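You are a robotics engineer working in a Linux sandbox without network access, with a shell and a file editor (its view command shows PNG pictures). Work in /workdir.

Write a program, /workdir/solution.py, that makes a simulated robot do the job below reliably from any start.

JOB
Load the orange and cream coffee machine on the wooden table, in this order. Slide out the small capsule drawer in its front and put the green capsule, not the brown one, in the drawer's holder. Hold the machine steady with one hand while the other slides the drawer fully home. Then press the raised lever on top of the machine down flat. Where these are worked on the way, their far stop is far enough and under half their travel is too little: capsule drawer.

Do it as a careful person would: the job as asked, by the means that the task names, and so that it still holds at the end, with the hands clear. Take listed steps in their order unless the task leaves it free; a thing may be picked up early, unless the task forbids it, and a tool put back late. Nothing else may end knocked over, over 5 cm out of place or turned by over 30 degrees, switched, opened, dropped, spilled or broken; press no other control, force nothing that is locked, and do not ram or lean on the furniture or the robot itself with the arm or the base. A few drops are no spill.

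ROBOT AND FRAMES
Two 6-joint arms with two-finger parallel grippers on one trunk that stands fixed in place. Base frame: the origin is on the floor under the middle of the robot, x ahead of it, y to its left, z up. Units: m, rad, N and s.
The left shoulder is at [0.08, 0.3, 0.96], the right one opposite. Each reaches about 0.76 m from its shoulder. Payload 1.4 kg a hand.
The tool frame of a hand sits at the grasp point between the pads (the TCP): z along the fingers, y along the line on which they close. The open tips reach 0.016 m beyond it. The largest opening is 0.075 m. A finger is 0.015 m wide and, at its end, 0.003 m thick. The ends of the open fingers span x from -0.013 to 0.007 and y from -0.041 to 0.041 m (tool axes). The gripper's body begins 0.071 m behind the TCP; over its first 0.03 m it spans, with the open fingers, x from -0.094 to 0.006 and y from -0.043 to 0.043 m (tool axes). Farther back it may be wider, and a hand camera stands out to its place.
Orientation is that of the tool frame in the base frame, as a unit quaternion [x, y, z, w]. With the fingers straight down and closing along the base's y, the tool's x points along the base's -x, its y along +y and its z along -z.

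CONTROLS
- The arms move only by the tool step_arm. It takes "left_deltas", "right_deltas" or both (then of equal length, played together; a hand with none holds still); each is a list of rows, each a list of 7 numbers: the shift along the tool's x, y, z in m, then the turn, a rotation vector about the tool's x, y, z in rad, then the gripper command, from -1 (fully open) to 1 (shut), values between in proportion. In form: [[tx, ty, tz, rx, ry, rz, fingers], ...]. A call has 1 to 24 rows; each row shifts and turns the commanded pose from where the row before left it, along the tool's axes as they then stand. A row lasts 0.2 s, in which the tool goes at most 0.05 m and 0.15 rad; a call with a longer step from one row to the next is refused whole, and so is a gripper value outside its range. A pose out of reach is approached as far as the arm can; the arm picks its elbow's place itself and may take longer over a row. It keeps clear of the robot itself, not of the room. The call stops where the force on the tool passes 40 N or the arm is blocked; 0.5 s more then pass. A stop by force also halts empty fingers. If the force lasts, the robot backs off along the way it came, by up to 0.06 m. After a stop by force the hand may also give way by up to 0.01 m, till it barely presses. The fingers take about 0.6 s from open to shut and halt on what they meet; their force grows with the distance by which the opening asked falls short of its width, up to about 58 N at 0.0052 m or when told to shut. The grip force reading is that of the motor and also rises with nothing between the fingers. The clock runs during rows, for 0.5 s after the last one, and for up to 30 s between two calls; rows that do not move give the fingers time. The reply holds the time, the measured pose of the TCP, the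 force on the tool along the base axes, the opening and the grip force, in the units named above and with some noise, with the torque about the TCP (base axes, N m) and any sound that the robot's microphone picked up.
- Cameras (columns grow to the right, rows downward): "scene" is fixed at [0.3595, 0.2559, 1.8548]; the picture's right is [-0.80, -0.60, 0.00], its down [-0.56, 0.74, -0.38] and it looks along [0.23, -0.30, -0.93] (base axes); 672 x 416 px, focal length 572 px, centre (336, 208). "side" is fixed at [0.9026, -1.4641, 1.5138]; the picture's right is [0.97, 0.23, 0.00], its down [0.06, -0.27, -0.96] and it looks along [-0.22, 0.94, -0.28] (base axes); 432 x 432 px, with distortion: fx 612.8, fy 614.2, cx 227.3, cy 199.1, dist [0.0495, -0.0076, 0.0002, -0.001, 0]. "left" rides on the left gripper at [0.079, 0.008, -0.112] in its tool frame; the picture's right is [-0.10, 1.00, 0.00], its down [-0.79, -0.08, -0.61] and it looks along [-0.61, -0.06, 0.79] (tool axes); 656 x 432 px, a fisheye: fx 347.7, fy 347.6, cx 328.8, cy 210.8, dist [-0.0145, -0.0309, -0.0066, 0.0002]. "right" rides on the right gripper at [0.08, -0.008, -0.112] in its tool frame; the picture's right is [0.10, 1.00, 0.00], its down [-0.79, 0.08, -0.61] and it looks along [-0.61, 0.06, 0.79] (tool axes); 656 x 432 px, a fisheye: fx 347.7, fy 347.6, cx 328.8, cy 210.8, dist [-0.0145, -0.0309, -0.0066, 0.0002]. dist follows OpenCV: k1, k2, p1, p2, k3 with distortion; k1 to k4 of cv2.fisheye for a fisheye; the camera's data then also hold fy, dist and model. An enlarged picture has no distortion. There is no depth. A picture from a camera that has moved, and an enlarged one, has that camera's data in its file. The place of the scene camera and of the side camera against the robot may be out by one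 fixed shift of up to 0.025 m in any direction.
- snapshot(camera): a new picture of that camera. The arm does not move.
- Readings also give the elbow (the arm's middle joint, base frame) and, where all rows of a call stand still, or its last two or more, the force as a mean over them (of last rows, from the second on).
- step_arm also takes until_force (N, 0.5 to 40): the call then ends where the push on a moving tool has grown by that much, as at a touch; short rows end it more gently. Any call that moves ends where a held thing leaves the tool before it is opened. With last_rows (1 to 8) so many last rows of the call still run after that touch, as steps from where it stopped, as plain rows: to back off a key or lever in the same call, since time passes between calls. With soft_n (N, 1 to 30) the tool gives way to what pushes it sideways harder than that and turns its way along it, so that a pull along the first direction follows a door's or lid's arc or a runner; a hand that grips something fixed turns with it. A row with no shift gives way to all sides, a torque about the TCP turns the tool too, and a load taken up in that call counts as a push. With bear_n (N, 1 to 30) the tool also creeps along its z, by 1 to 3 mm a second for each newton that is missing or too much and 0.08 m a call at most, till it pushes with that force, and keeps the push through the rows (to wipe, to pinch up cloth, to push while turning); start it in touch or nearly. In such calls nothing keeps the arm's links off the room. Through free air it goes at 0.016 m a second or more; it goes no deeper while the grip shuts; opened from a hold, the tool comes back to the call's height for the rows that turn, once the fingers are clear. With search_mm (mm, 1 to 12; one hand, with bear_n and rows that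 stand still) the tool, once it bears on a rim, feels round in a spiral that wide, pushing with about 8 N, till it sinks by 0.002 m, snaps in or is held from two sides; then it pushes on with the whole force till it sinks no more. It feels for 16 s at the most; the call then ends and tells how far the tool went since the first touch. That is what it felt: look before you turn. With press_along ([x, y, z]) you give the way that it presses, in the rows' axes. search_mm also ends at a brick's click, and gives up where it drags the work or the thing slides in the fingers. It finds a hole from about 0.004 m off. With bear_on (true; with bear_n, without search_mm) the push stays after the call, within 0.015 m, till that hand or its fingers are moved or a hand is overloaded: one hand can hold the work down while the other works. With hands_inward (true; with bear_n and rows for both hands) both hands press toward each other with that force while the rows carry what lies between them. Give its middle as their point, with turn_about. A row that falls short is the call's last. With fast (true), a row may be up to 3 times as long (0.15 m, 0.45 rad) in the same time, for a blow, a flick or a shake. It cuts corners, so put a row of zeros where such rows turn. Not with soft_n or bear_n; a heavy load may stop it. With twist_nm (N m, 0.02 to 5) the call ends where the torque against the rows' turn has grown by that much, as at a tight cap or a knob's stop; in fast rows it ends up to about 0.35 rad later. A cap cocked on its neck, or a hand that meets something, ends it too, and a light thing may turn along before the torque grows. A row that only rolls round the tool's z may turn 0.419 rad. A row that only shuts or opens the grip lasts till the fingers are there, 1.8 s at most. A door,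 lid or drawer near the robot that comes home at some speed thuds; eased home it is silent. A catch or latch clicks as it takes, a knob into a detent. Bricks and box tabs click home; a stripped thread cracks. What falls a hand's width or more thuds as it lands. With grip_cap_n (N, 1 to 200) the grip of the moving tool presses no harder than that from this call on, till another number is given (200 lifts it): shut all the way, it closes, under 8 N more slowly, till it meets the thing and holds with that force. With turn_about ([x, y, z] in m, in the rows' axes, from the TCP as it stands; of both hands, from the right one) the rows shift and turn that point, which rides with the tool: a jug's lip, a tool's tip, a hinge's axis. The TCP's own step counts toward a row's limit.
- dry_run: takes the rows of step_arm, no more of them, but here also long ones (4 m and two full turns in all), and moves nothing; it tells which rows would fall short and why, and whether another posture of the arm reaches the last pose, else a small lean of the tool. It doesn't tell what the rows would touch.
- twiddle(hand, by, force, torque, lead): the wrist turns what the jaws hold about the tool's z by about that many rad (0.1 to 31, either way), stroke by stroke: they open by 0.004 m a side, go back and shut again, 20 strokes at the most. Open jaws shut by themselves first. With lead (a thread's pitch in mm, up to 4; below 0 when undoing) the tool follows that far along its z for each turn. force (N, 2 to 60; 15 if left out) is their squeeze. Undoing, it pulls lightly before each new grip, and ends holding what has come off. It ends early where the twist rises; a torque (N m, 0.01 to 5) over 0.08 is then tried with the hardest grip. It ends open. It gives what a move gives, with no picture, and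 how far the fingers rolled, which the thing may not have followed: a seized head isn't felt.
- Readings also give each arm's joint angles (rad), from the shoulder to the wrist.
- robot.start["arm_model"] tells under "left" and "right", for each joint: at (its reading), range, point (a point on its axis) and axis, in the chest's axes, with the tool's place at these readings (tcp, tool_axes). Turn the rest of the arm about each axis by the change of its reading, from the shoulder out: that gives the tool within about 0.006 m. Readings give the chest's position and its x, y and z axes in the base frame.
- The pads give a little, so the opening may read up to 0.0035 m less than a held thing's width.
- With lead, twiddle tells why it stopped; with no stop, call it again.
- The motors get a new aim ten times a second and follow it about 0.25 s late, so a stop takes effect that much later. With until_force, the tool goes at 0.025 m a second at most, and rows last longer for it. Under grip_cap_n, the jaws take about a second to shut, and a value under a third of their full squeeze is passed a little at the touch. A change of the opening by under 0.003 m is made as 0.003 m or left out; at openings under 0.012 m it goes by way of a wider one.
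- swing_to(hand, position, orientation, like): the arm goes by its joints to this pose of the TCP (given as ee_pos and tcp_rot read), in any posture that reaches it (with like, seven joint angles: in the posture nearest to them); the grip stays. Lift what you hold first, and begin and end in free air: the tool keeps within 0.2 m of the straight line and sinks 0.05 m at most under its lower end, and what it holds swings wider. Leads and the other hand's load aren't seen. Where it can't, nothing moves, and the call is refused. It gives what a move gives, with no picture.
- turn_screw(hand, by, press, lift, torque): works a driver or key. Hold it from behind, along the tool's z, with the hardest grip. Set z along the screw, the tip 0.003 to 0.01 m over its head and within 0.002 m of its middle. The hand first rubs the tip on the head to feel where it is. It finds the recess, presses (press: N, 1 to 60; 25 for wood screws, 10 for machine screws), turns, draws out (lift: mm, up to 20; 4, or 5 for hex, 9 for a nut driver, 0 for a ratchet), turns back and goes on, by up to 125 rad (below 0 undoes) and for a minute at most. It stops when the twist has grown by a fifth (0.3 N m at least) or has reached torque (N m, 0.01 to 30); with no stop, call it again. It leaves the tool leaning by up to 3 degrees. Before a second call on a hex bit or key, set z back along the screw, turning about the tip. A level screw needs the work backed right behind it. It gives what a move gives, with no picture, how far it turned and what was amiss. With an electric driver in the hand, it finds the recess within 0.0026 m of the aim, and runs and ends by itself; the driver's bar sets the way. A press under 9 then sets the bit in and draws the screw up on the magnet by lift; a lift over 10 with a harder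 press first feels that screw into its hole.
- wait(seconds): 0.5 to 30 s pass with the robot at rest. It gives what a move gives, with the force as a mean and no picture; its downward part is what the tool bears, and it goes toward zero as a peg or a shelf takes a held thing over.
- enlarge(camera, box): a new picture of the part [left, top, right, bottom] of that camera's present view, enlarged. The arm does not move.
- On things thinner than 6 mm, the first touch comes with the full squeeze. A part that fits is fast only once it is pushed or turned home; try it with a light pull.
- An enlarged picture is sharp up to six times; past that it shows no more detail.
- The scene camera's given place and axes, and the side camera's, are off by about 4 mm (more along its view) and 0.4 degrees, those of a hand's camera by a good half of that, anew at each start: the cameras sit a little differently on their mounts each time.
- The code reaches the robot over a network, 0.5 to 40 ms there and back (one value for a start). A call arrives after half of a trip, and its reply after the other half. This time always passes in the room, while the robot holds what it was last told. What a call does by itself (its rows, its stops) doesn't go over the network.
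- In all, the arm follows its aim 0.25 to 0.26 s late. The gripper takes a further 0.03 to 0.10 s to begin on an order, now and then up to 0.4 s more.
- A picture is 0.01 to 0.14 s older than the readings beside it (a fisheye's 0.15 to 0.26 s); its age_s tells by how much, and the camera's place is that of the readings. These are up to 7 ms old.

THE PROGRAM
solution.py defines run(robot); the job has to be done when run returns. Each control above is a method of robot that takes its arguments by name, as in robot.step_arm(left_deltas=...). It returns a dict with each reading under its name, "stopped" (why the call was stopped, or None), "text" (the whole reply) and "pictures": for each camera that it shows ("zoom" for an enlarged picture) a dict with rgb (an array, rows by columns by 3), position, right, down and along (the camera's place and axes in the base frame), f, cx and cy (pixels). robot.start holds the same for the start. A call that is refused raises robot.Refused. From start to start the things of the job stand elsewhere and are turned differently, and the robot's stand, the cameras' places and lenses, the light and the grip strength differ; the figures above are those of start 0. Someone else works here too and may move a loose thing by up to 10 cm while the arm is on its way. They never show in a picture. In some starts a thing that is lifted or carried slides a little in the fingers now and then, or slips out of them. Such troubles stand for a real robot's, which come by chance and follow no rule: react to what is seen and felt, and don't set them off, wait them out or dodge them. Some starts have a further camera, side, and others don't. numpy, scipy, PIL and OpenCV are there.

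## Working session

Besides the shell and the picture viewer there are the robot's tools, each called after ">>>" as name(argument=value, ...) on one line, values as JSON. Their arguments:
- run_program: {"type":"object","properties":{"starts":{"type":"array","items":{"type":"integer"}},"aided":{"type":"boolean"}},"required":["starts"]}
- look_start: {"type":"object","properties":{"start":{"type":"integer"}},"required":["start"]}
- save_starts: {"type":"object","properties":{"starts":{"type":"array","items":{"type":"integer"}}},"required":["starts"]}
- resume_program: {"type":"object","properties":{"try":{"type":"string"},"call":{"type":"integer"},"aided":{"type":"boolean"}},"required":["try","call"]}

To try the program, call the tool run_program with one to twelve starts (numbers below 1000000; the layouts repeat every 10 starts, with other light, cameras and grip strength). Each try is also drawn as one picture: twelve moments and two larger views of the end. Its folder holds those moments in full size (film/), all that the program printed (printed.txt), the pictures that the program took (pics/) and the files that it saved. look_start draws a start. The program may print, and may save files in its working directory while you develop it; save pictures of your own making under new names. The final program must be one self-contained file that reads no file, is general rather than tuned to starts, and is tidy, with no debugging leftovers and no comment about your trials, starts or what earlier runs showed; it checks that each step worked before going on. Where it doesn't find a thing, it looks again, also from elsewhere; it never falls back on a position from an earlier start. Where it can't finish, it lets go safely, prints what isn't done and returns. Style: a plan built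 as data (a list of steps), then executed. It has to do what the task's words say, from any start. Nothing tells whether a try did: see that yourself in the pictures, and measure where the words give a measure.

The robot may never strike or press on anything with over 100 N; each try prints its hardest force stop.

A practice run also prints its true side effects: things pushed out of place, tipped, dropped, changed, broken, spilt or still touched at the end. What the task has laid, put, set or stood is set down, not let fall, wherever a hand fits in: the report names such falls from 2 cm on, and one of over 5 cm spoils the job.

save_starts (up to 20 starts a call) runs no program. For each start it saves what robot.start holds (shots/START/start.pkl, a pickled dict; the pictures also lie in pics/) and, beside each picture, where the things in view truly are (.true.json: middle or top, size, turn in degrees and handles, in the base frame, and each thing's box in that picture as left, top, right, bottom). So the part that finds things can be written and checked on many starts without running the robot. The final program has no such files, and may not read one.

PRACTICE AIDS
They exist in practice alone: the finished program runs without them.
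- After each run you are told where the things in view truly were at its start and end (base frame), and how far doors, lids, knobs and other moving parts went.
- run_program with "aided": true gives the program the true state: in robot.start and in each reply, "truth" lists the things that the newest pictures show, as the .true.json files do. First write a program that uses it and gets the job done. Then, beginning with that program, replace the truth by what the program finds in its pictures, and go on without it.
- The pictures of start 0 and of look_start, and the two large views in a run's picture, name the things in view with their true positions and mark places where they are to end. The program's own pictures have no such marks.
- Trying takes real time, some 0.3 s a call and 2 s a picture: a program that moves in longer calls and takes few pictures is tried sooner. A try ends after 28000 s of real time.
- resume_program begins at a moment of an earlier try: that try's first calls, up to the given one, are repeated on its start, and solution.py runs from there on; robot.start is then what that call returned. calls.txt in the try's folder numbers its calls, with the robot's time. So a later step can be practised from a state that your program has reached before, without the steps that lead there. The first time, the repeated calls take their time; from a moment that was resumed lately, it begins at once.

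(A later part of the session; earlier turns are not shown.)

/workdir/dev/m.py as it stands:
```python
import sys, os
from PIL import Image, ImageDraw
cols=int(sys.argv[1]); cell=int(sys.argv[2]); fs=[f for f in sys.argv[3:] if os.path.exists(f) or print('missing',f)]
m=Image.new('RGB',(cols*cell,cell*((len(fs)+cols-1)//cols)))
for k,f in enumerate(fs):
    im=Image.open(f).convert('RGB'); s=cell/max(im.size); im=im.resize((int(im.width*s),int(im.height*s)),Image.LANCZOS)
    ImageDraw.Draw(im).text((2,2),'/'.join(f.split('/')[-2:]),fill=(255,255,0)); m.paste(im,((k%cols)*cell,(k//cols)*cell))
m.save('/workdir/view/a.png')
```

```bash
cd /workdir && cat src/d_world.py src/b_vision.py src/g_plan.py
```

```text
# ---------------------------------------------------------------- what is known of the scene

# The belief: the machine's place and yaw, its drawer and lever, and the errors of the scene
# camera's pose and of each arm's joint readings.
PLACE, YAW, SLIDE, ANGLE = slice(0, 3), 3, 4, 5
ERRORS = {"scene": slice(6, 12), "left": slice(12, 18), "right": slice(18, 24)}
DOUBTS = np.r_[[0.03] * 3, 0.1, 0.001, 0.01, [0.012] * 3, [0.007] * 3, [0.045] * 12]
TABLE_HEIGHTS = (0.65, 0.70, 0.75, 0.80, 0.85)
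CELL = 0.004
GREENISH = 0.2
FAINT = 0.16         # an expected edge with less contrast than this counts against a guess
BULK_HEIGHT = 0.07   # allowed for large things on the table
EDGE_MARGIN = 0.09   # the capsule is set down no nearer than this to the table's edge
# How the capsule can rest (upright, on its lid, on its side), each with the doubts about its pose.
RESTING = ([(pose(turn=(flip, 0, 0)), (0.02, 0.02, 0.006, 0.03, 0.03, 0.001)) for flip in (0, np.pi)]
           + [(pose(turn=yaw * UP) @ pose(turn=(0, rad(80), 0)), (0.02, 0.02, 0.006, 0.03, 0.03, 0.4))
              for yaw in rad(np.arange(0, 360, 45))])
GRID = np.stack(np.meshgrid(np.arange(0.15, 1.05, CELL), np.arange(-0.6, 0.6, CELL)), -1)


def machine_frames(value):
    body = pose(value[PLACE], value[YAW] * UP)
    return [body, body @ pose((value[SLIDE], 0, 0)), body @ pose(PIVOT, (0, -value[ANGLE], 0))]


def top_template(yaw):
    """The machine's cream top with its two buttons, as seen from above, and its middle's x."""
    steps = np.arange(-30, 31) * CELL
    x, y = np.moveaxis(np.stack(np.meshgrid(steps, steps), -1) @ pose(turn=yaw * UP)[:2, :2], 2, 0)
    x = x + 0.041
    beyond = np.maximum(np.abs(x - 0.041) - 0.086, np.abs(y) - 0.062)
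    template = np.where(beyond < 0, 1.0, np.where(beyond < 0.02, -1.0, 0.0))
    template[(np.abs(y) < 0.022) & (beyond < 0) & (x < 0.09)] = 0.0
    for button in BUTTONS:
        template[np.hypot(x - button[0], y - button[1]) < 0.011] = -4.0
    return (template - template.mean()).astype(np.float32), 0.041


def broad(mask, width):
    """The parts of a mask on GRID that are at least so wide."""
    disc = cv2.getStructuringElement(cv2.MORPH_ELLIPSE, (int(width / CELL),) * 2)
    return cv2.morphologyEx(mask.astype(np.uint8), cv2.MORPH_OPEN, disc)


def filled(mask):
    """The cells of GRID within the convex outline of a mask."""
    inside = np.zeros(mask.shape, np.uint8)
    if mask.any():
        cv2.fillConvexPoly(inside, cv2.convexHull(cv2.findNonZero(mask)), 1)
    return inside


def depth_in(mask):
    """For each cell of GRID, how far it lies inside a mask."""
    return CELL * cv2.distanceTransform(mask, cv2.DIST_L2, 5)


class World:
    """The robot's senses and the belief that they feed."""

    def __init__(self, robot):
        self.robot = robot
        self.chest = pose_from_axes(robot.start["chest position"], robot.start["chest axes"])
        self.value, self.spread = np.zeros(len(DOUBTS)), np.diag(DOUBTS ** 2)
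        self.value[ANGLE] = RAISED
        self.arms = {side: Arm(self, side) for side in SIDES}
        self.last_seen = {side: arm.reading for side, arm in self.arms.items()}
        self.capsule = None
        self.clutter, self.beside_bulk = [], None   # the tops of small things, and a map of large ones
        self.clicks = 0
        self.chance = np.random.default_rng(0)

    def call(self, name, **arguments):
        try:
            reply = getattr(self.robot, name)(**arguments)
        except self.robot.Refused as refusal:
            raise Trouble(f"{name} was refused: {refusal}") from refusal
        self.clicks += "heard: click" in reply["text"]
        if "left_width" in reply:
            for arm in self.arms.values():
                arm.read(reply)
        return reply

    def frame(self, group=BODY):
        return machine_frames(self.value)[group]

    @property
    def heading(self):
        """The direction from the machine's front to its back."""
        return wrapped(self.value[YAW] - np.pi)

    def doubt(self, index, amount):
        """Allow for an unseen change of these entries of the belief."""
        extra = np.zeros(len(self.value))
        extra[index] = amount
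        self.spread = self.spread + np.diag(extra ** 2)

    def view(self, camera, point=None, radius=None, fingers=True):
        """A new picture, enlarged round a point; its eye(value) is the camera's true pose."""
        lens, arm = self.robot.start["pictures"][camera], self.arms.get(camera)
        reading = arm and arm.reading

        def eye(value):
            errors = value[ERRORS[camera]]
            return arm.tool_at(reading + errors) @ arm.mount if arm else nudged(camera_pose(lens), errors)

        size = np.array(lens["rgb"].shape[1::-1])
        corners = np.r_[0, 0, size]
        if point is not None:
            local = apply(inv(eye(self.value)), point)
            angle = np.arctan2(norm(local[:2]), local[2])
            off = lens["f"] * (angle if lens.get("model") == "fisheye" else np.tan(angle))
            half = np.clip(lens["f"] * radius / norm(local), 30, 0.465 * size.min())
            border = half + np.array([0.1 * size[0] if arm else 0, 0])
            middle = np.clip((lens["cx"], lens["cy"]) + off * local[:2] / norm(local[:2]), border, size - border)
            corners = np.r_[middle - half, middle + half]
        view = View(self.call("enlarge", camera=camera, box=[int(c) for c in corners])["pictures"]["zoom"])
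        view.eye = eye
        for other in self.arms.values():
            hulls = other.hulls(other.joints, other.opening)[:5 * fingers if other is arm else None]
            view.hide([apply(inv(eye(self.value)), hull) for hull in hulls])
        return view

    def from_above(self, view, channel, height):
        """A colour map, laid onto the level plane at this height."""
        points = apply(inv(view.eye(self.value)), np.insert(GRID, 2, height, axis=2))
        pixels = view.project(points)
        shown = (pixels > 0).all(2) & (pixels < view.size).all(2) & view.free[view.index(pixels)]
        return view.sample(channel, pixels), shown

    def fit_machine(self, view, value, spread, search, scan=None, guess=None):
        """Fit the machine's model; scan = (entry, values) first tries each value for a moving part."""
        def model(trial):
            camera = inv(view.eye(trial))
            return [camera @ frame for frame in machine_frames(trial)]

        def agreement(trial):
            edges = Drawing(view, MACHINE, model(trial)).outline(groups)
            return contrast(view, edges, np.zeros((1, 2)), 1.2).sum() - FAINT * view.free[view.index(edges.pixel)].sum()

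        groups = (BODY, DRAWER, LEVER)
        result = fit(view, MACHINE, groups, model, value, spread, search, guess)
        if scan is None:
            return result
        trials = np.tile(result.value, (len(scan[1]), 1))
        trials[:, scan[0]] = scan[1]
        return fit(view, MACHINE, groups, model, value, spread, guess=max(trials, key=agreement), reaches=REACHES[2:])

    def accept(self, result, matches):
        """Adopt a fit if enough of the model's edges were found in the picture."""
        good = result.matches > matches and result.share > (0.35 if result.matches > 70 else 0.42)
        if good:
            self.value, self.spread = result.value, result.spread
        return good

    def places_by_top(self):
        """Likely (x, y, z, yaw) of the machine, the likeliest last, from a search for its top from above."""
        view, places = self.view("scene"), []
        for height in TABLE_HEIGHTS:
            image = self.from_above(view, PALE, height + TOP)[0] + self.from_above(view, BRIGHT, height + TOP)[0]
            for yaw in rad(np.arange(90, 271, 6)):
                template, middle = top_template(yaw)
                scores = cv2.matchTemplate(image, template, cv2.TM_CCOEFF_NORMED)
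                row, column = np.unravel_index(scores.argmax(), scores.shape)
                place = GRID[row + 30, column + 30] - middle * np.array([np.cos(yaw), np.sin(yaw)])
                places.append((scores.max(), *place, height, yaw))
        return np.array(sorted(places))[-3:, 1:]

    def places_by_outline(self, view):
        """Likely (x, y, z, yaw) of the machine, from a search for its outline within the arms' reach."""
        def agreement(place):
            frames = [inv(view.eye(self.value)) @ frame for frame in machine_frames(np.r_[place, self.value[4:]])]
            return best_shift(view, Drawing(view, MACHINE, frames).outline([BODY]), 60)[0]

        places = itertools.product(np.arange(0.5, 0.8, 0.07), np.arange(-0.21, 0.22, 0.07), TABLE_HEIGHTS[2:3],
                                   rad(np.arange(120, 241, 12)))
        return sorted(places, key=agreement)[-12:]

    def find_machine(self, camera):
        """Search a camera's view for the machine and fit the model there; tells whether it was found."""
        self.doubt(slice(0, 4), DOUBTS[:4])
        if camera in self.arms:
            view = self.view(camera, (0.62, 0.0, 0.88), 0.3)
            places, search = self.places_by_outline(view), 60
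        else:
            places, search = self.places_by_top(), 16
            view = self.view(camera, places[-1, :3] + 0.15 * UP, 0.24)
        fits = [self.fit_machine(view, np.r_[place, self.value[4:]], self.spread, search) for place in places]
        return self.accept(max(fits, key=lambda result: result.matches), 45)

    def look_at_machine(self, camera, scan=None):
        """Refine the belief from one new picture of the machine."""
        if camera in self.arms:
            reading = self.arms[camera].reading
            self.doubt(ERRORS[camera], 0.002 + 0.015 * min(1.0, norm(reading - self.last_seen[camera])))
            self.last_seen[camera] = reading
        if scan:
            self.doubt(scan[0], np.ptp(scan[1]))
        self.doubt([0, 1, YAW, SLIDE, ANGLE], (0.002, 0.002, 0.01, 0.0015, 0.01))
        view = self.view(camera, apply(self.frame(), (0.10, 0, 0.15)), 0.24)
        best = self.fit_machine(view, self.value, self.spread, 40, scan)
        for guess in self.chance.multivariate_normal(self.value, self.spread, 8):
            if best.share < 0.6:
                guess[[SLIDE, ANGLE]] = self.value[[SLIDE, ANGLE]]
                other = self.fit_machine(view, self.value, self.spread, 120, scan, guess)
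                best = max(best, other, key=lambda result: result.matches)
        require(self.accept(best, 45), f"the {camera} camera does not show the machine as expected")

    def look_at_knob(self, camera):
        """Refine the belief from a hand camera's picture of the lever's knob."""
        self.doubt(ERRORS[camera], 0.01)
        self.doubt(ANGLE, 0.01)
        view = self.view(camera, apply(self.frame(LEVER), KNOB.corners.mean(0)), 0.08)
        result = self.fit_machine(view, self.value, self.spread, 60)
        require(self.accept(result, 14), f"the {camera} camera does not show the lever's knob")

    def scan_table(self):
        """Map the table round the machine. Gives the small things on it, the greenest first, and free places."""
        view = self.view("scene")
        camera = inv(view.eye(self.value))
        view.hide([apply(camera @ self.frame(part.group), part.corners) for part in MACHINE])
        height = self.value[2] + 2 * HALF_HEIGHT
        redness, shown = self.from_above(view, RED, height)
        near = norm(GRID - apply(self.frame(), (0.10, 0, 0))[:2], axis=2)
        paler = np.median(redness[shown & (near < 0.2)]) - redness
        bare = (shown & (abs(paler) < 0.14)).astype(np.float32)
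        open_top = broad(bare * (near < 0.55), 0.03)
        table = filled(open_top)
        self.beside_bulk = depth_in(1 - broad((table > open_top) & shown, 0.06))

        ring = (np.abs(np.hypot(*np.mgrid[-8:9, -8:9]) - 7) < 1).astype(np.float32)
        wood, seen = [cv2.filter2D(mask, -1, ring) for mask in (bare, shown.astype(np.float32))]
        thing = cv2.GaussianBlur((shown & (paler > 0.14)).astype(np.float32), (0, 0), 2.0)
        score = thing * wood / np.maximum(seen, 0.8 * ring.sum())
        peaks = (score > 0.5) & (score == maximum_filter(score, 9)) & (near < 0.45)
        greenness = maximum_filter(self.from_above(view, GREEN, height)[0], 11)
        things = GRID[peaks][np.argsort(-(score + 2 * greenness)[peaks])][:8]
        free = GRID[::8, ::8][((cv2.blur(bare, (23, 23)) > 0.97) & (depth_in(table) > EDGE_MARGIN))[::8, ::8]]
        return np.insert(things, 2, height, axis=1), np.insert(free, 2, self.value[2], axis=1)

    def gap_to_clutter(self, points):
        """How near these points come to the other things on the table."""
        gaps = [1.0]
        for top in self.clutter:
            beside, above = norm((points - top)[:, :2], axis=1) - RIM, points[:, 2] - top[2]
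            gaps.append(np.hypot(np.maximum(beside, 0), np.maximum(above, 0)).min())
        if self.beside_bulk is not None:
            column, row = ((points[:, :2] - GRID[0, 0]) / CELL).T
            beside = map_coordinates(self.beside_bulk, [row, column], order=0, mode="nearest")
            gaps.append(np.hypot(beside, np.maximum(points[:, 2] - self.value[2] - BULK_HEIGHT, 0)).min())
        return min(gaps)

    def fit_capsule(self, view, guess, doubts):
        """The capsule's pose near a guess, and how well it explains the picture (0 to 1)."""
        camera = inv(view.eye(self.value))
        frames = [camera @ frame for frame in machine_frames(self.value)]
        parts = CAPSULE + [part for part in MACHINE if part.group != LEVER]
        size = min(view.focal * RIM / norm((camera @ guess)[:3, 3]), 140)
        reaches = [reach for reach in (32, 23) if reach < 0.4 * size] + list(REACHES)
        result = fit(view, parts, [LOOSE], lambda change: frames + [camera @ nudged(guess, change)],
                     np.zeros(6), np.diag(np.square(doubts)), max(32, int(size)), reaches=reaches)
        found = nudged(guess, result.value)
        window = view.project(apply(camera @ found, block(*[(-0.022, 0.022)] * 3)))
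        low, high = np.clip([window.min(0), window.max(0)], 0, view.size - 1)
        pixels = np.stack(np.meshgrid(*np.linspace(low, high, 70).T), -1).reshape(-1, 2)
        pixels = pixels[view.free[view.index(pixels)]]
        drawing = Drawing(view, parts, frames + [camera @ found])
        expected, green = drawing.paints[drawing.seen_at(pixels)] == "green", view.sample(GREEN, pixels) > GREENISH
        return found, (result.share + (expected & green).sum() / max(1, (expected | green).sum())) / 2

    def best_capsule(self, view, guesses):
        """The capsule's pose from the best of these (guess, doubts), also tried nearer and farther; or None."""
        def best_of(trials):
            return max(((*self.fit_capsule(view, *trial), trial[1]) for trial in trials), key=lambda result: result[1])

        found, _, doubts = best_of(guesses)
        sight = found[:3, 3] - view.eye(self.value)[:3, 3]
        steps = (0, -0.008, 0.008) if norm(sight) < 0.4 else (0,)
        found, overlap, _ = best_of((pose(step * sight / norm(sight)) @ found, doubts) for step in steps)
        return found if overlap > 0.45 else None

    def look_for_capsule(self, camera, point, radius):
        """The green capsule's pose on a level support about this point, or None."""
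        view = self.view(camera, point, radius)
        eye = view.eye(self.value)
        green = ((view.maps[GREEN] > GREENISH) & view.free).astype(np.uint8)
        count, labels = cv2.connectedComponents(cv2.dilate(green, np.ones((7, 7), np.uint8)))
        spots = []
        for label in range(1, count):
            middle, size = cv2.minEnclosingCircle(np.argwhere(labels == label)[:, ::-1].astype(np.float32))
            ray = eye[:3, :3] @ view.rays(np.array([middle]))[0]
            by_level, by_size = (point[2] - eye[2, 3]) / ray[2], 0.0225 * view.focal / size
            weight = 1 / (1 + (0.1 * by_size * ray[2] / 0.008) ** 2)
            place = eye[:3, 3] + ray * (weight * by_size + (1 - weight) * by_level)
            if 0.5 < by_level / by_size < 1.8 and norm(place - point) < 1.5 * radius:
                spots.append((green[labels == label].sum(), *place))
        if not spots:
            return None
        return self.best_capsule(view, [(pose(max(spots)[1:]) @ rest, doubts) for rest, doubts in RESTING])

# ---------------------------------------------------------------- fitting models to pictures

BRIGHT, RED, PALE, GREEN = range(4)
# The colour map in which an edge shows, and its sign, by (paint inside, paint outside).
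CONTRASTS = [("green", None, GREEN, 1), (None, "green", GREEN, -1),
             ("orange", None, RED, 1), (None, "orange", RED, -1),
             ("dark", None, BRIGHT, -1), (None, "dark", BRIGHT, 1),
             ("cream", "none", PALE, 1), ("foil", "none", PALE, 1), ("steel", "none", PALE, 1)]
REACHES = (16, 11, 8, 6, 4, 3, 3)   # how far edges are sought in each round of a fit, in pixels

Outline = namedtuple("Outline", "group point pixel normal channel sign")
Fit = namedtuple("Fit", "value spread matches share")


def camera_pose(picture):
    return pose_from_axes(picture["position"], [picture[key] for key in ("right", "down", "along")])


class View:
    """An undistorted picture as colour maps, with the pixels that no arm hides."""

    def __init__(self, picture):
        self.focal = picture["f"]
        self.centre = np.array([picture["cx"], picture["cy"]]) - 0.5
        logs = np.log(cv2.GaussianBlur(picture["rgb"].astype(np.float32), (0, 0), 0.8) + 25)
        red, green, blue = np.moveaxis(logs, 2, 0)
        self.maps = np.stack([logs.max(2), 1.5 * (red - green), 1.5 * (blue - red) + 0.5 * green,
                              2.0 * (green - np.maximum(red, blue))])
        self.free = np.ones(red.shape, bool)
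        self.size = np.array(red.shape[::-1])
        self.blurred = {}

    def project(self, points):
        return self.centre + self.focal * points[..., :2] / np.maximum(points[..., 2:], 1e-3)

    def rays(self, pixels):
        return np.c_[(pixels - self.centre) / self.focal, np.ones(len(pixels))]

    def index(self, pixels):
        whole = np.clip(np.rint(pixels).astype(int), 0, self.size - 1)
        return whole[..., 1], whole[..., 0]

    def sample(self, channel, pixels):
        channel = np.broadcast_to(channel, pixels.shape[:-1])
        return map_coordinates(self.maps, [channel, pixels[..., 1], pixels[..., 0]], order=1, mode="nearest")

    def cover(self, hulls):
        """The pixels that these convex pieces, given in the camera's frame, cover."""
        mask = np.zeros(self.free.shape, np.uint8)
        for hull in hulls:
            if hull[:, 2].min() > 0.002:
                cv2.fillConvexPoly(mask, cv2.convexHull(np.rint(self.project(hull)).astype(np.int32)), 1)
        return mask

    def hide(self, hulls):
        reach = 2 * int(0.015 * self.focal) + 1
        self.free &= cv2.dilate(self.cover(hulls), np.ones((reach, reach), np.uint8)) == 0


def silhouette(view, part, frame, gap=7.0):
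    """Points along a part's outline and their outward normals, and the planes that bound it."""
    corners = apply(frame, part.corners)
    start = corners[cv2.convexHull(view.project(corners).astype(np.float32), returnPoints=False)[:, 0]]
    end = np.roll(start, -1, axis=0)
    planes = np.cross(start, end)
    planes *= -np.sign(planes @ corners.mean(0))[:, None] / (norm(planes, axis=1)[:, None] + 1e-12)
    ends = np.r_[0, np.cumsum(norm(view.project(end) - view.project(start), axis=1))]
    along = np.arange(gap / 2, min(ends[-1], 6000), gap)
    edge = np.searchsorted(ends, along) - 1
    share = ((along - ends[edge]) / (ends[edge + 1] - ends[edge]))[:, None]
    points = start[edge] * (1 - share) + end[edge] * share + part.rounding * planes[edge]
    return points, planes[edge], planes


class Drawing:
    """A model as a view would show it, with its groups at these poses in the camera's frame."""

    def __init__(self, view, parts, frames):
        self.view, self.parts = view, parts
        self.eyes = np.array([inv(frame) for frame in frames])
        self.paints = np.array([part.paint for part in parts] + ["none"])
        self.points, self.normals, self.bounds = zip(*[silhouette(view, part, frames[part.group]) for part in parts])

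    def seen_at(self, pixels):
        """The index of the nearest part at each pixel, -1 for none."""
        rays = self.view.rays(pixels)
        depth, who = np.full(len(rays), np.inf), np.full(len(rays), -1)
        for k, (part, planes) in enumerate(zip(self.parts, self.bounds)):
            eye = self.eyes[part.group]
            slabs = (np.array([part.low, part.high]) - eye[:3, 3])[:, None] / (rays @ eye[:3, :3].T + 1e-12)
            enter, leave = slabs.min(0).max(1), slabs.max(0).min(1)
            hit = (0 < enter) & (enter < np.minimum(leave, depth))
            hit &= (rays @ planes.T).max(1) * enter < part.rounding + 1e-5
            depth[hit], who[hit] = enter[hit], k
        return who

    def outline(self, groups):
        """Points on the visible edges of these groups."""
        owner = np.repeat(np.arange(len(self.parts)), [len(points) for points in self.points])
        group = np.array([part.group for part in self.parts])[owner]
        points, normal = np.vstack(self.points), np.vstack(self.normals)[:, :2]
        pixel = self.view.project(points)
        keep = np.isin(group, groups) & (points[:, 2] > 0.01) & ((pixel > 4) & (pixel < self.view.size - 5)).all(1)
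        owner, group, points, pixel = owner[keep], group[keep], points[keep], pixel[keep]
        normal = normal[keep] / norm(normal[keep], axis=1)[:, None]
        inside, outside = self.paints[owner], self.paints[self.seen_at(pixel + 3 * normal)]
        channel, sign = np.zeros(len(owner), int), np.zeros(len(owner))
        for near, far, colour, way in CONTRASTS[::-1]:
            match = ((inside == near) | (near is None)) & ((outside == far) | (far is None))
            channel[match], sign[match] = colour, way
        keep = (sign != 0) & (inside != outside) & (inside != "vague") & ((outside != "vague") | (inside == "green"))
        keep &= self.seen_at(pixel - 3 * normal) == owner
        local = np.einsum("nij,nj->ni", self.eyes[group, :3], np.c_[points, np.ones(len(points))])
        return Outline(*[field[keep] for field in (group, local, pixel, normal, channel, sign)])


def contrast(view, edges, shifts, blur):
    """How well the picture agrees with each edge point, for each shift of the outline."""
    if blur not in view.blurred:
        view.blurred[blur] = np.stack([cv2.GaussianBlur(m, (0, 0), blur) for m in view.maps])
    inner, outer = [view.index((edges.pixel + way * 2.4 * blur * edges.normal)[:, None] + shifts) for way in (-1, 1)]
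    channel = edges.channel[:, None]
    step = view.blurred[blur][(channel, *inner)] - view.blurred[blur][(channel, *outer)]
    return np.clip(edges.sign[:, None] * step, -0.5, 0.5) * (view.free[inner] & view.free[outer])


def best_shift(view, edges, reach):
    """(agreement, shift in pixels) of the shift of the whole outline that suits the picture best."""
    steps = np.arange(-reach, reach + 1, 4)
    shifts = np.stack(np.meshgrid(steps, steps), -1).reshape(-1, 2)
    agreement = contrast(view, edges, shifts, 2.5).sum(0)
    return agreement.max(), shifts[agreement.argmax()]


def nearest_edges(view, edges, reach):
    """For each edge point, the way along its normal to the picture's edge, and a weight for it."""
    steps = np.arange(-reach - 2, reach + 2.1)
    profile = view.sample(edges.channel[:, None], edges.pixel[:, None] + steps[:, None] * edges.normal[:, None])
    slope, steps = (profile[:, :-2] - profile[:, 2:]) * edges.sign[:, None], steps[1:-1]
    best = (slope * np.exp(-0.5 * (steps / reach) ** 2))[:, 1:-1].argmax(1) + 1
    before, peak, after = [slope[np.arange(len(best)), best + k] for k in (-1, 0, 1)]
    way = steps[best] + np.clip(0.5 * (before - after) / np.minimum(before - 2 * peak + after, -1e-6), -1, 1)
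    free = view.free[view.index(edges.pixel + way[:, None] * edges.normal)]
    return way, np.clip((peak - 0.06) / 0.12, 0, 1) * (free & (peak >= before) & (peak >= after))


def fit(view, parts, groups, model, prior, spread, search=0, guess=None, reaches=REACHES):
    """Update a Gaussian belief so that these groups, posed by model(value), lie on the picture's edges."""
    value, stiffness = (prior if guess is None else guess).copy(), inv(spread)
    for reach in [None] * bool(search) + list(reaches):
        edges = Drawing(view, parts, model(value)).outline(groups)
        if len(edges.pixel) < 10:
            return Fit(prior, spread, 0, 0.0)

        def across(trial):
            frames = np.array(model(trial))[edges.group]
            pixel = view.project(np.einsum("nij,nj->ni", frames[:, :3, :3], edges.point) + frames[:, :3, 3])
            return ((pixel - edges.pixel) * edges.normal).sum(1)

        slopes = np.stack([across(value + 1e-5 * unit) / 1e-5 for unit in np.eye(len(value))], 1)
        if reach is None:
            way, trust, scale = edges.normal @ best_shift(view, edges, search)[1], np.full(len(slopes), 1e-3), np.inf
        else:
            (way, trust), scale = nearest_edges(view, edges, reach), reach / 4
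            trust = trust * min(1.0, 1 / scale ** 2) / 4
        change = np.zeros(len(value))
        for _ in range(8):
            weight = trust / (1 + ((way - slopes @ change) / scale) ** 2) ** 2
            information = slopes.T @ (slopes * weight[:, None]) + stiffness
            change = np.linalg.solve(information, slopes.T @ (weight * way) + stiffness @ (prior - value))
        value += change
    matches = int(((np.abs(way - slopes @ change) < 1.0) & (trust > 0.05)).sum())
    return Fit(value, inv(information), matches, matches / max(1, view.free[view.index(edges.pixel)].sum()))



# ---------------------------------------------------------------- the plan

# A step is left out where `unless` holds. After trouble the hands let go, the machine is sought
# anew, and the job goes on from so many steps `back`.
Step = namedtuple("Step", "name act check back tries unless", defaults=[None])
PLAN = [
    Step("find the coffee machine", Job.find_machine, Job.check_reach, 0, 3),
    Step("steady the machine", Job.hold_machine, Job.check_held, 0, 4, Job.drawer_is_out),
    Step("slide the drawer out", Job.open_drawer, Job.check_drawer_pulled, 1, 3, Job.drawer_is_out),
    Step("take the hands off", Job.release_machine, Job.check_drawer_out, 2, 3),
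    Step("find the green capsule", Job.find_capsule, Job.check_found, 0, 3),
    Step("fetch the capsule from under the drawer", Job.free_capsule, Job.check_drawer_out, 4, 3, Job.capsule_is_free),
    Step("pick up the green capsule", Job.take_capsule, Job.check_in_hand, 5, 8, Job.capsule_is_in),
    Step("put the capsule in the holder", Job.set_capsule, Job.check_seated, 6, 6, Job.capsule_is_in),
    Step("hold the machine steady", Job.hold_machine, Job.check_held, 0, 4, Job.drawer_is_in),
    Step("slide the drawer home", Job.shut_drawer, Job.check_drawer_pushed, 1, 3, Job.drawer_is_in),
    Step("let go of the machine", Job.release_machine, Job.check_drawer_home, 2, 3),
    Step("press the lever flat", Job.press_lever, Job.check_lever_flat, 0, 4),
    Step("take the hands clear", Job.clear_hands, Job.check_clear, 0, 3),
]


def run(robot):
    job = Job(robot)
    failures = Counter()
    index, troubled = 0, False
    while index < len(PLAN):
        step = PLAN[index]
        try:
            if troubled and index > 0:
                job.find_machine()
            if not (step.unless and step.unless(job)):
                step.act(job)
                step.check(job)
            index, troubled = index + 1, False
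        except (Trouble, ValueError, cv2.error) as trouble:
            print(f"Could not {step.name}: {trouble}.")
            job.let_go()
            failures[step] += 1
            if failures[step] == step.tries:
                print("Not done:", "; ".join(left.name for left in PLAN[index:]))
                return
            index, troubled = index - step.back, True
    print("Done: the capsule is in, the drawer is home and the lever is flat.")
```

```bash
cd /workdir && cat dev/t21.py; echo ------; cat dev/off.py; echo ------; cat dev/dbg.py; ls runs | tail -30; ls runs/*/fits.pkl | wc -l; ls runs/061_start5565 runs/061_start5565/pics | tail -60
```

```text
exec(open('/workdir/dev/off.py').read())
import re, multiprocessing as mp
BASE=list(CONTRASTS)
def job(d):
    S=pickle.load(open(d+'/fits.pkl','rb')); L=open(d+'/log.txt').read().splitlines()
    info={}; s=0
    for l in L:
        m=re.search(r' s=([\d.-]+)',l)
        if m: s=float(m[1])
        m=re.match(r'  #(\d+) pic (\w+)',l)
        if m: info[int(m[1])]=(m[2],s)
    out=[]
    for n,(k,_,pic,free,fr,val) in {r[1]:r for r in S if r[0]=='m'}.items():
        cam,s=info[n]
        v=View(pic); v.free=np.unpackbits(free)[:v.free.size].reshape(v.free.shape).astype(bool)
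        def model(t):
            b=fr[0]@pose(t[:3],t[3:6]); return [b,b@pose((t[6],0,0)),b@pose(PIVOT,(0,-t[7],0))]
        row=[cam=='scene',s]
        for c in (BASE[:-1],BASE):
            CONTRASTS[:]=c
            r=fit(v,MACHINE,(0,1,2),model,np.r_[[0]*6,s,val[ANGLE]],np.diag(np.square([.003]*3+[.007]*3+[.02,.02])),reaches=REACHES[2:])
            row+=[(r.value[6]-s)*1e3,r.share]
        out.append(row)
    return out
if __name__=='__main__':
    ds=sorted(d[:-9] for d in glob.glob('/workdir/runs/*/fits.pkl') if int(d.split('/')[3][:3]) in (26,28,29,32,34,37))
    with mp.Pool(2) as p: R=np.array(sum(p.map(job,ds),[]))
    for sc in (1,0):
        for o in (0,1):
            x=R[(R[:,0]==sc)&((R[:,1]>.03)==o)]; print('scene' if sc else 'hand','out' if o else 'in',len(x),'old',x[:,2].mean().round(2),x[:,2].std().round(2),np.percentile(x[:,2],[0,5,95,100]).round(1),x[:,3].mean().round(2),'| steel',x[:,4].mean().round(2),x[:,4].std().round(2),np.percentile(x[:,4],[0,5,95,100]).round(1),x[:,5].mean().round(2))
------
import sys, pickle, json, time, glob
import numpy as np, cv2
from PIL import Image
src=''.join(open(f).read() for f in sorted(glob.glob('/workdir/src/[a-z]_*.py')))
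exec(compile(src,'solution','exec'))
np.set_printoptions(precision=3,suppress=True,linewidth=200)
class Fake:
    Refused=KeyError
    def __init__(s,st):
        s.start=pickle.load(open(f'/workdir/shots/{st}/start.pkl','rb')); s.pics=dict(s.start['pictures'])
        s.things=json.load(open(f'/workdir/shots/{st}/pics/000_scene.true.json'))['things']
    def enlarge(s,camera,box):
        p=dict(s.pics[camera])
        if camera=='scene':
            l,t,r,b=box; k=672/max(r-l,b-t)
            p['rgb']=cv2.resize(p['rgb'][t:b,l:r],None,fx=k,fy=k,interpolation=cv2.INTER_CUBIC); p['f']*=k; p['cx']=(p['cx']-l)*k; p['cy']=(p['cy']-t)*k
        return {'pictures':{'zoom':p},'text':''}
def true_machine(things):
    t={x['name']:x for x in things}
    C=np.array(t['capsule coffee machine']['centre']); h=np.array(t['capsule drawer']['handles'][0]); pv=np.array(t['piercing lever']['pivot'])
    return np.r_[C[:2],.75,np.arctan2(*(h-pv)[1::-1])%(2*np.pi)]
def sheet(ims,cols,out,scale=1):
    W=max(i.shape[1] for i in ims); H=max(i.shape[0] for i in ims)
    m=Image.new('RGB',(W*cols,H*((len(ims)+cols-1)//cols)))
    for k,im in enumerate(ims): m.paste(Image.fromarray(im),((k%cols)*W,(k//cols)*H))
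    if scale!=1: m=m.resize((int(m.width*scale),int(m.height*scale)),Image.LANCZOS)
    m.save(out)
------


# ======================= development instrumentation (not part of the final program)
import time as _time, pickle as _pickle, traceback as _tb
np.set_printoptions(precision=3, suppress=True, linewidth=200)
_LOG = open('log.txt', 'w'); _W = {}; _N = [0]; _SAVE = []
_print = print
def print(*a):
    _print(*a, file=_LOG); _LOG.flush()
    if a and str(a[0]).startswith(('Could', 'Not done', 'Done', 'While')): _print('#%d' % _N[0], *a)
def _truth(r):
    T = r.get('truth')
    if not T: return ''
    out = ''
    for t in T:
        n = t['name']
        if n == 'capsule drawer': out += ' s=%.4f' % t['now']
        if n == 'piercing lever': out += ' lev=%.1f' % t['now']
        if n == 'capsule coffee machine': out += ' M=%s/%s/%s' % (t['centre'][:2], t['yaw'], t['tilt'])
        if n == 'coffee capsule': out += ' C=%s/%s' % (t['centre'], t['tilt'])
    return out
_call = World.call
def _c(self, name, **k):
    _W['w'] = self; _N[0] += 1
    r = _call(self, name, **k)
    if name == 'enlarge':
        _W['rgb'] = r['pictures']['zoom']; cv2.imwrite('p%03d.jpg' % _N[0], _W['rgb']['rgb'][..., ::-1])
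        new = [x for x in _truth(r).replace(', ', ',').split() if x not in _W.get('seen', [])]; _W['seen'] = [x for x in _W.get('seen', []) if x[0] == 'C' or x[:2] not in [y[:2] for y in new]] + new
        print('  #%d pic %s' % (_N[0], k['camera']), *new)
    else:
        for s in SIDES:
            if s + '_deltas' in k:
                a = self.arms[s]; m = inv(self.frame()) @ a.tool
                snd = [l for l in r['text'].splitlines() if any(x in l.lower() for x in ('sound', 'click', 'thud', 'hear', 'short', 'bear'))]
                print('  #%d t%.1f %s n%d %s uvz %s F(uvz) %s w %.4f %s %s' % (_N[0], r['time_s'], s[0], len(k[s + '_deltas']), {a_: b for a_, b in k.items() if 'deltas' not in a_ and a_ != 'press_along'} or '', (m[:3, 3] * 1e3).round(1), (a.force @ self.frame()[:3, :3]).round(1), a.opening, (r['stopped'] or '')[:70], snd or ''), *(['err', ((a.solve(a.aim, a.reading) - a.reading) * 1e3).round().astype(int)] if a.grip > 0 and a.solve(a.aim, a.reading) is not None and np.abs(a.solve(a.aim, a.reading) - a.reading).max() > 0.04 else []))
    return r
World.call = _c
_view = World.view
def _v(self, *a, **k):
    v = _view(self, *a, **k); v.pic = _W['rgb']; v.n = _N[0]; return v
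World.view = _v
def _draw(view, parts, frames, name, groups=(0, 1, 2)):
    im = view.pic['rgb'].copy(); im[~view.free] = (im[~view.free] * 0.7 + [0, 0, 70]).astype(np.uint8)
    e = Drawing(view, parts, frames).outline(groups)
    for p in e.pixel: cv2.circle(im, tuple(int(x) for x in p * 16), 18, (255, 0, 255), -1, cv2.LINE_AA, 4)
    cv2.imwrite('v%03d_%s.jpg' % (view.n, name), im[..., ::-1])
_fm = World.fit_machine
def _f(self, view, value, spread, search, scan=None, guess=None):
    r = _fm(self, view, value, spread, search, scan, guess)
    if guess is not None and r.matches <= view.top: return r
    view.top = r.matches
    fr = [inv(view.eye(r.value)) @ f for f in machine_frames(r.value)]
    P = np.array([0.16, 0, 0.18]); d = apply(inv(fr[0]), apply(inv(view.eye(value)) @ machine_frames(value)[0], P)) - P
    print('     machine' + (' RE' if guess is not None else ' ') + 'fit n %d share %.2f s %.4f lev %.1f corr %s' % (r.matches, r.share, r.value[SLIDE], np.degrees(r.value[ANGLE]), (d * 1e3).round(1)))
    _draw(view, MACHINE, fr, 'm'); _SAVE.append(('m', view.n, view.pic, np.packbits(view.free), fr, r.value))
    return r
World.fit_machine = _f
_fc = World.fit_capsule
def _g(self, view, guess, doubts, **k):
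    f, o = _fc(self, view, guess, doubts, **k)
    if o > getattr(view, 'best', -1):
        view.second = getattr(view, 'best', -1); view.best = o; view.found = f
    else: view.second = max(view.second, o)
    _W['cv'] = view
    return f, o
World.fit_capsule = _g
def _report(self):
    v = _W.pop('cv', None)
    if v is not None:
        fr = [inv(v.eye(self.value)) @ f for f in machine_frames(self.value) + [v.found]]
        print('     capsule overlap %.2f (next %.2f) xyz %s uvz %s axis %s' % (v.best, v.second, v.found[:3, 3], (apply(inv(self.frame()), v.found[:3, 3]) * 1e3).round(1), v.found[:3, 2] @ self.frame()[:3, :3]))
        _draw(v, CAPSULE + MACHINE, fr, 'c', [3]); _SAVE.append(('c', v.n, v.pic, np.packbits(v.free), fr, None))
_orig = dict(vars(Job))
def _wrap(cls, name, after=None, loud=True):
    f = getattr(cls, name)
    def g(self, *a, **k):
        if loud: print('>', name, *[getattr(x, 'side', '') for x in a])
        try: r = f(self, *a, **k)
        except Trouble as e:
            if loud: print('!!', name, e)
            raise
        finally:
            if after: after(self)
        return r
    setattr(cls, name, g)
_wrap(World, 'look_for_capsule', _report, False)
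def _rh(self):
    _report(self.world)
    if self.in_hand is not None: print('     in hand', (self.in_hand[:3, 3] * 1e3).round(1), self.in_hand[:3, 2])
_wrap(Job, 'check_in_hand', _rh, False)
_wrap(Job, 'stands_in_holder', lambda j: _report(j.world), False)
for _n in list({st.act.__name__ for st in PLAN}) + 'survey overview grip_knob grip_tab slide leave_tab let_go set_down'.split():
    if hasattr(Job, _n): _wrap(Job, _n)
_names = {getattr(f, '__name__', ''): n for n, f in _orig.items()}
PLAN = [st._replace(act=getattr(Job, st.act.__name__), check=getattr(Job, st.check.__name__)) for st in PLAN]
_cg = Handling.choose
def _cg2(self, c):
    t = _time.process_time(); g = _cg(self, c)
    if g is None: print('     no grasp'); return g
    print('     grasp', g.arm.side, 'heading %.0f (%.0f) tilt %.0f lean %.0f cpu %.0f' % (np.degrees(g.heading), np.degrees(facing(c)), np.degrees(g.tilt), np.degrees(lean_of(self.held(c, g))), _time.process_time() - t), 'clutter', np.array(self.world.clutter).round(2).tolist()); return g
Handling.choose = _cg2
_settle = Arm.settle
def _s(self, goal, *a, **k):
    m = _settle(self, goal, *a, **k); print('     settled', (difference(self.tool, goal)[:3] @ self.world.frame()[:3, :3] * 1e3).round(1)); return m
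Arm.settle = _s
_run = run
def run(robot):
    t = _time.process_time()
    try: _run(robot)
    except Exception as e:
        print(_tb.format_exc()); _print('EXC', repr(e)[:200])
    w = _W['w']; print('belief', w.value, 'cpu %.0f' % (_time.process_time() - t))
    _pickle.dump(_SAVE, open('fits.pkl', 'wb'))
058_start3787
058_start3898
058_start3909
059_start3010
059_start3121
059_start3232
059_start3343
059_start3454
059_start3565
059_start3676
059_start3909
060_start1040
060_start3232
060_start3343
060_start3565
060_start3787
060_start3898
061_start5010
061_start5121
061_start5232
061_start5343
061_start5454
061_start5565
061_start5676
061_start5787
061_start5898
061_start5909
061_start6020
061_start6133
062_start5565
114
102_zoom.json
102_zoom.png
107_zoom.json
107_zoom.png
109_zoom.json
109_zoom.png
116_zoom.json
116_zoom.png
118_zoom.json
118_zoom.png
138_zoom.json
138_zoom.png
139_zoom.json
139_zoom.png
141_zoom.json
141_zoom.png
144_zoom.json
144_zoom.png
146_zoom.json
146_zoom.png
190_zoom.json
190_zoom.png
192_zoom.json
192_zoom.png
196_zoom.json
196_zoom.png
197_zoom.json
197_zoom.png
198_zoom.json
198_zoom.png
200_zoom.json
200_zoom.png
202_zoom.json
202_zoom.png
204_zoom.json
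204_zoom.png
208_zoom.json
208_zoom.png
209_zoom.json
209_zoom.png
210_zoom.json
210_zoom.png
211_zoom.json
211_zoom.png
214_zoom.json
214_zoom.png
216_zoom.json
216_zoom.png
220_zoom.json
220_zoom.png
221_zoom.json
221_zoom.png
222_zoom.json
222_zoom.png
223_zoom.json
223_zoom.png
226_zoom.json
226_zoom.png
228_zoom.json
228_zoom.png
```

```bash
cd /workdir && cat src/a_shapes.py | sed -n 60,194p; tail -40 runs/062_start5565/log.txt
```

```text
    return np.asarray(points) @ matrix[:3, :3].T + matrix[:3, 3]


def nudged(matrix, change):
    """The pose shifted by change[:3] and turned by change[3:] about its own origin."""
    result = pose(turn=change[3:]) @ matrix
    result[:3, 3] = matrix[:3, 3] + change[:3]
    return result


def difference(start, end):
    """The change that nudges one pose to another."""
    return np.r_[end[:3, 3] - start[:3, 3], turn_of(end[:3, :3] @ start[:3, :3].T)]


def line(start, end, shift, turn):
    """Poses from start (left out) to end, in steps of at most this shift and turn."""
    change = difference(start, end)
    count = max(1, int(np.ceil(max(norm(change[:3]) / shift, norm(change[3:]) / turn))))
    return [nudged(start, change * (k + 1) / count) for k in range(count)]


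def raised(matrix, height):
    return pose(height * UP) @ matrix


def backed(matrix, distance):
    return matrix @ pose((0, 0, -distance))


def hand_pose(position, heading, tilt):
    """A tool pose whose fingers lean by tilt from straight down toward heading."""
    return pose(position, heading * UP) @ pose(turn=(0, np.pi - tilt, 0))


def wrapped(angle):
    return (angle + np.pi) % (2 * np.pi) - np.pi


# ---------------------------------------------------------------- shapes

# A convex solid: the hull of its corners, grown by its rounding. Parts of one group move together.
Part = namedtuple("Part", "group paint low high corners rounding")


def block(xs, ys, zs):
    return np.array(list(itertools.product(xs, ys, zs)), float)


def box(group, paint, xs, ys, zs, rounding=0.0):
    low, high = np.sort([xs, ys, zs], axis=1).T
    return Part(group, paint, low, high, block(*zip(low + rounding, high - rounding)), rounding)


def drum(group, paint, centre, ends, radii, axis=2):
    angles = np.linspace(0, 2 * np.pi, 32, endpoint=False)
    circle = np.c_[np.cos(angles), np.sin(angles)]
    corners = np.vstack([np.insert(centre + radius * circle, axis, end, axis=1)
                         for end, radius in zip(ends, np.broadcast_to(radii, 2))])
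    return Part(group, paint, corners.min(0), corners.max(0), corners, 0.0)


BODY, DRAWER, LEVER, LOOSE = range(4)
TRAVEL = 0.072
OUT = TRAVEL - 0.009                     # from here on the holder is clear of the machine
RAISED = rad(54.5)
TOP = 0.2433
PIVOT = (-0.0274, 0.0, 0.252)
TAB = np.array([0.160, 0.0, 0.178])      # in the drawer's frame
HOLDER = np.array([0.091, 0.0, 0.174])   # the holder's floor, in the drawer's frame
BUTTONS = [(0.0925, -0.039), (0.0925, 0.039)]
KNOB = box(LEVER, "dark", (0.150, 0.1806), (-0.022, 0.022), (-0.005, 0.011), 0.006)
MACHINE = [
    box(BODY, "dark", (-0.152, 0.152), (-0.064, 0.064), (0.0, 0.0215), 0.006),
    box(BODY, "orange", (-0.050, 0.0306), (-0.0613, 0.0613), (0.022, 0.160), 0.006),
    box(BODY, "orange", (-0.050, 0.1278), (-0.0627, 0.0627), (0.1504, 0.167), 0.004),
    box(BODY, "orange", (-0.050, 0.1278), (-0.0627, -0.045), (0.167, 0.2135), 0.004),
    box(BODY, "orange", (-0.050, 0.1278), (0.045, 0.0627), (0.167, 0.2135), 0.004),
    box(BODY, "vague", (-0.045, 0.116), (-0.047, 0.047), (0.167, 0.2135)),
    box(BODY, "vague", (-0.155, -0.055), (-0.060, 0.060), (0.022, 0.235)),
    box(BODY, "vague", (0.070, 0.100), (-0.012, 0.012), (0.130, 0.150)),
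    box(BODY, "cream", (-0.0452, 0.1276), (-0.062, 0.062), (0.2135, TOP), 0.008),
    *[drum(BODY, "dark", centre, (TOP, 0.247), 0.0107) for centre in BUTTONS],
    box(DRAWER, "dark", (0.1296, 0.1376), (-0.044, 0.044), (0.1664, 0.190), 0.002),
    box(DRAWER, "steel", (0.1376, 0.171), (-0.0222, 0.0222), (0.1732, 0.183), 0.003),
    box(DRAWER, "dark", (0.045, 0.1296), (-0.0418, 0.0418), (0.167, 0.1713), 0.001),
    drum(DRAWER, "dark", HOLDER[:2], (0.1713, 0.187), 0.0265),
    drum(LEVER, "dark", (0.0, 0.0), (-0.0217, 0.0217), 0.0076, axis=1),
    box(LEVER, "vague", (0.0, 0.150), (-0.017, 0.017), (-0.005, 0.005), 0.002),
    KNOB,
]

HALF_HEIGHT = 0.0145
RIM = 0.0195
CAPSULE = [
    drum(LOOSE, "green", (0.0, 0.0), (-HALF_HEIGHT, 0.0115), (0.015, 0.018)),
    drum(LOOSE, "green", (0.0, 0.0), (0.0115, HALF_HEIGHT), RIM),
    drum(LOOSE, "foil", (0.0, 0.0), (HALF_HEIGHT, HALF_HEIGHT + 0.0002), 0.017),
]

FULL_OPENING = 0.075
TRUNK = box(0, "dark", (-0.15, 0.17), (-0.42, 0.42), (-0.20, -0.07))   # about the chest


def finger_hulls(opening):
    """Convex pieces of the fingers and their rail, in the tool's frame."""
    tip = block((0.006, -0.010), (0.0, 0.004), (0.016,))
    middle = np.array([(0.006, 0.0, -0.035), (0.006, 0.026, -0.035), (-0.040, 0.0, -0.035)])
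    root = np.array([(0.006, 0.0, -0.072), (0.006, 0.040, -0.060), (0.006, 0.040, -0.072),
                     (-0.094, 0.0, -0.066), (-0.094, 0.020, -0.066)])
    fingers = [(np.vstack(piece) + (0, opening / 2, 0)) * (1, sign, 1)
               for piece in ((tip, middle), (middle, root)) for sign in (-1, 1)]
    return fingers + [block((-0.094, 0.008), (-0.048, 0.048), (-0.100, -0.068))]


WRIST_HULLS = [block((-0.085, -0.005), (-0.035, 0.035), (-0.17, -0.10)),
               block((-0.095, 0.000), (-0.040, 0.040), (-0.27, -0.17)),
               block((0.065, 0.100), (-0.020, 0.020), (-0.135, -0.105)),
               block((0.000, 0.070), (-0.008, 0.008), (-0.128, -0.112))]


def skin(hulls):
    """Points spread over convex pieces, for clearance tests."""
    points = list(hulls)
    for hull in hulls:
        first, second = [hull[index] for index in np.triu_indices(len(hull), 1)]
        points += [first + share * (second - first) for share in (0.25, 0.5, 0.75)]
    return np.vstack(points)


def distance_to(part, points):
    """Signed distance from the nearest of these points to the part's bounding box."""
    outside = np.maximum(part.low - points, points - part.high)
    return (norm(np.maximum(outside, 0), axis=1) + np.minimum(outside.max(1), 0)).min()

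  #126 t181.6 l n7  uvz [ 74.4   4.  383.4] F(uvz) [-1.5  0.9  2.7] w 0.0416   err [ 3 16 20 92 11  5]
  #127 t183.6 l n7  uvz [ 74.5   4.  383.4] F(uvz) [ 1.3 -2.3  2.6] w 0.0416   err [ 3 15 36 61  8 -6]
  #128 t185.9 l n9  uvz [ 76.3   4.6 383.5] F(uvz) [-1.8  0.3  3.8] w 0.0416   err [-2 20 20 86  7  1]
  #129 t188.2 l n9  uvz [ 76.4   4.4 383.1] F(uvz) [-1.   0.1  1.1] w 0.0416   err [ 0 17 23 91  5  2]
  #130 t190.6 l n9  uvz [ 76.9   3.7 382.2] F(uvz) [ 3.1 -4.   0.1] w 0.0416   err [ 0 19 16 99  4  3]
  #131 t192.9 l n9  uvz [ 77.4   3.3 380.4] F(uvz) [ 1.6 -1.9  2.4] w 0.0416   err [ 0 18 14 99  3  2]
  #132 t195.7 l n11  uvz [ 78.6   2.6 380.6] F(uvz) [ 1.4 -0.8  2. ] w 0.0416   err [ 1 19 17 97  0  2]
  #133 t198.4 l n11  uvz [ 82.9   1.9 376.8] F(uvz) [ 0.9 -0.7  0.7] w 0.0416   err [-3 30  3 85 -3 -8]
  #134 t201.2 l n11  uvz [ 88.6   2.2 372.5] F(uvz) [ 4.4 -3.5  0. ] w 0.0416   err [ -5  30   8  67  -6 -14]
  #135 t203.9 l n11  uvz [ 95.6   2.6 365.9] F(uvz) [ 7.6 -6.8  0.6] w 0.0416   err [ -8  29  12  50 -14 -26]
  #136 t206.7 l n11  uvz [104.4   2.2 357.4] F(uvz) [ 6.6 -3.1  2.5] w 0.0416  
  #137 t209.2 l n10  uvz [117.5   0.7 339.7] F(uvz) [10.6 -4.7 -1.1] w 0.0416   err [-10  34  -3   9 -14 -54]
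  #138 t211.5 l n9  uvz [126.7   0.9 326. ] F(uvz) [ 3.9 -1.4  0.7] w 0.0416   err [ -3  26  -1  43  -8 -33]
  #139 t213.7 l n8  uvz [131.    2.9 320.1] F(uvz) [ 1.4 -1.7  0.5] w 0.0416   err [ -4  18  17  61 -18 -13]
  #140 t215.6 l n7  uvz [133.6   2.5 314. ] F(uvz) [ 5.1 -5.1 -0.6] w 0.0416   err [ -2  16  22  57 -18 -13]
  #141 t217.6 l n7  uvz [136.3   1.6 306.9] F(uvz) [ 3.2 -2.8  0.7] w 0.0416   err [ -1  17  19  56 -18 -17]
  #142 t219.5 l n7  uvz [138.6   1.9 301.1] F(uvz) [-1.5  0.9  2.5] w 0.0416   err [ -3  19  13  69 -23  -9]
  #143 t221.5 l n7  uvz [140.    1.  295.9] F(uvz) [ 1.9 -1.1  0.1] w 0.0416   err [ -1  21  11  72 -23  -6]
  #144 t223.4 l n7  uvz [141.6   2.  291.2] F(uvz) [ 3.3 -4.2  0.2] w 0.0416   err [ -3  16  23  56 -22  -8]
  #145 t225.4 l n7  uvz [144.9   2.9 280.3] F(uvz) [-3.5  2.4  2.9] w 0.0416   err [ -4  10  20  45 -12 -17]
  #146 t227.3 l n7  uvz [144.4   1.  274.6] F(uvz) [ 3.2 -1.   1.5] w 0.0416   err [ -2  18  14  62 -23  -6]
  #147 t229.3 l n7  uvz [145.9   2.  265.1] F(uvz) [-1.4  1.8  1.3] w 0.0416   err [ -4  12  10  60 -17  -9]
  #148 t231.2 l n7  uvz [145.9   0.8 256.6] F(uvz) [ 1.  -0.3  0.8] w 0.0416  ['heard: click'] err [  0  15   8  59 -11  -5]
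  #149 t233.0 l n6  uvz [145.7   0.9 254.9] F(uvz) [ 5.4 -2.7  0.2] w 0.0416   err [ -4  26   7  62 -21   3]
  #150 t234.1 l n3  uvz [145.6   1.2 255.8] F(uvz) [ 1.5 -0.1  0.2] w 0.0416  
  #151 t235.4 l n3  uvz [145.6   1.2 255.8] F(uvz) [0.1 0.5 0.6] w 0.0746  
  #152 t236.6 l n3  uvz [186.5  -0.6 287.8] F(uvz) [-1.8  1.4  0.5] w 0.0746  
> overview 
> clear_hands
  #153 t239.8 l n13  uvz [ 306.5 -311.3  247.9] F(uvz) [ 0.9  2.3 -1.1] w 0.0746  
  #154 pic scene lev=0.3
     machine fit n 119 share 0.68 s 0.0003 lev -1.7 corr [ 0.5 -0.3 -0.3]
> survey left 
  #155 t243.2 l n12  uvz [245.4   2.3 257.3] F(uvz) [ 1.9 -3.8 -2. ] w 0.0746  
  #156 pic left
     machine fit n 120 share 0.64 s 0.0003 lev 0.1 corr [ 0.9  0.4 -0.7]
> clear_hands
  #157 t246.6 l n12  uvz [ 309.3 -309.1  248.1] F(uvz) [ 1.6  0.7 -1.7] w 0.0746  
Done: the capsule is in, the drawer is home and the lever is flat.
belief [ 0.648  0.11   0.752  3.252  0.     0.001  0.008  0.009  0.002 -0.006  0.006 -0.004  0.034 -0.006  0.003  0.001  0.028 -0.044  0.003 -0.011  0.008  0.013  0.026  0.058] cpu 18
```

```bash
cd /workdir && python3 dev/m.py 2 600 runs/061_start5565/pics/190_zoom.png runs/061_start5565/pics/192_zoom.png runs/061_start5565/pics/198_zoom.png runs/061_start5565/pics/200_zoom.png; sed -n 180,235p runs/061_start5565/calls.txt | cut -c1-150; cat runs/061_start5565/printed.txt
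```

```text
180 269.8 s step_arm
181 269.8 s enlarge
182 272.9 s step_arm
183 272.9 s enlarge
184 273.9 s step_arm
185 274.9 s step_arm
186 278.3 s step_arm
187 278.3 s enlarge
188 278.6 s enlarge
189 279.4 s enlarge
190 279.6 s enlarge
191 283.3 s step_arm
192 283.3 s enlarge
193 286.8 s step_arm
194 286.8 s enlarge
195 287.9 s step_arm
196 288.8 s step_arm
197 292.2 s step_arm
Could not press the lever flat: the lever stands at 48 degrees.
Could not press the lever flat: the left camera does not show the lever's knob.
Could not press the lever flat: the left camera does not show the lever's knob.
Could not press the lever flat: the left camera does not show the lever's knob.
Not done: press the lever flat; take the hands clear
```

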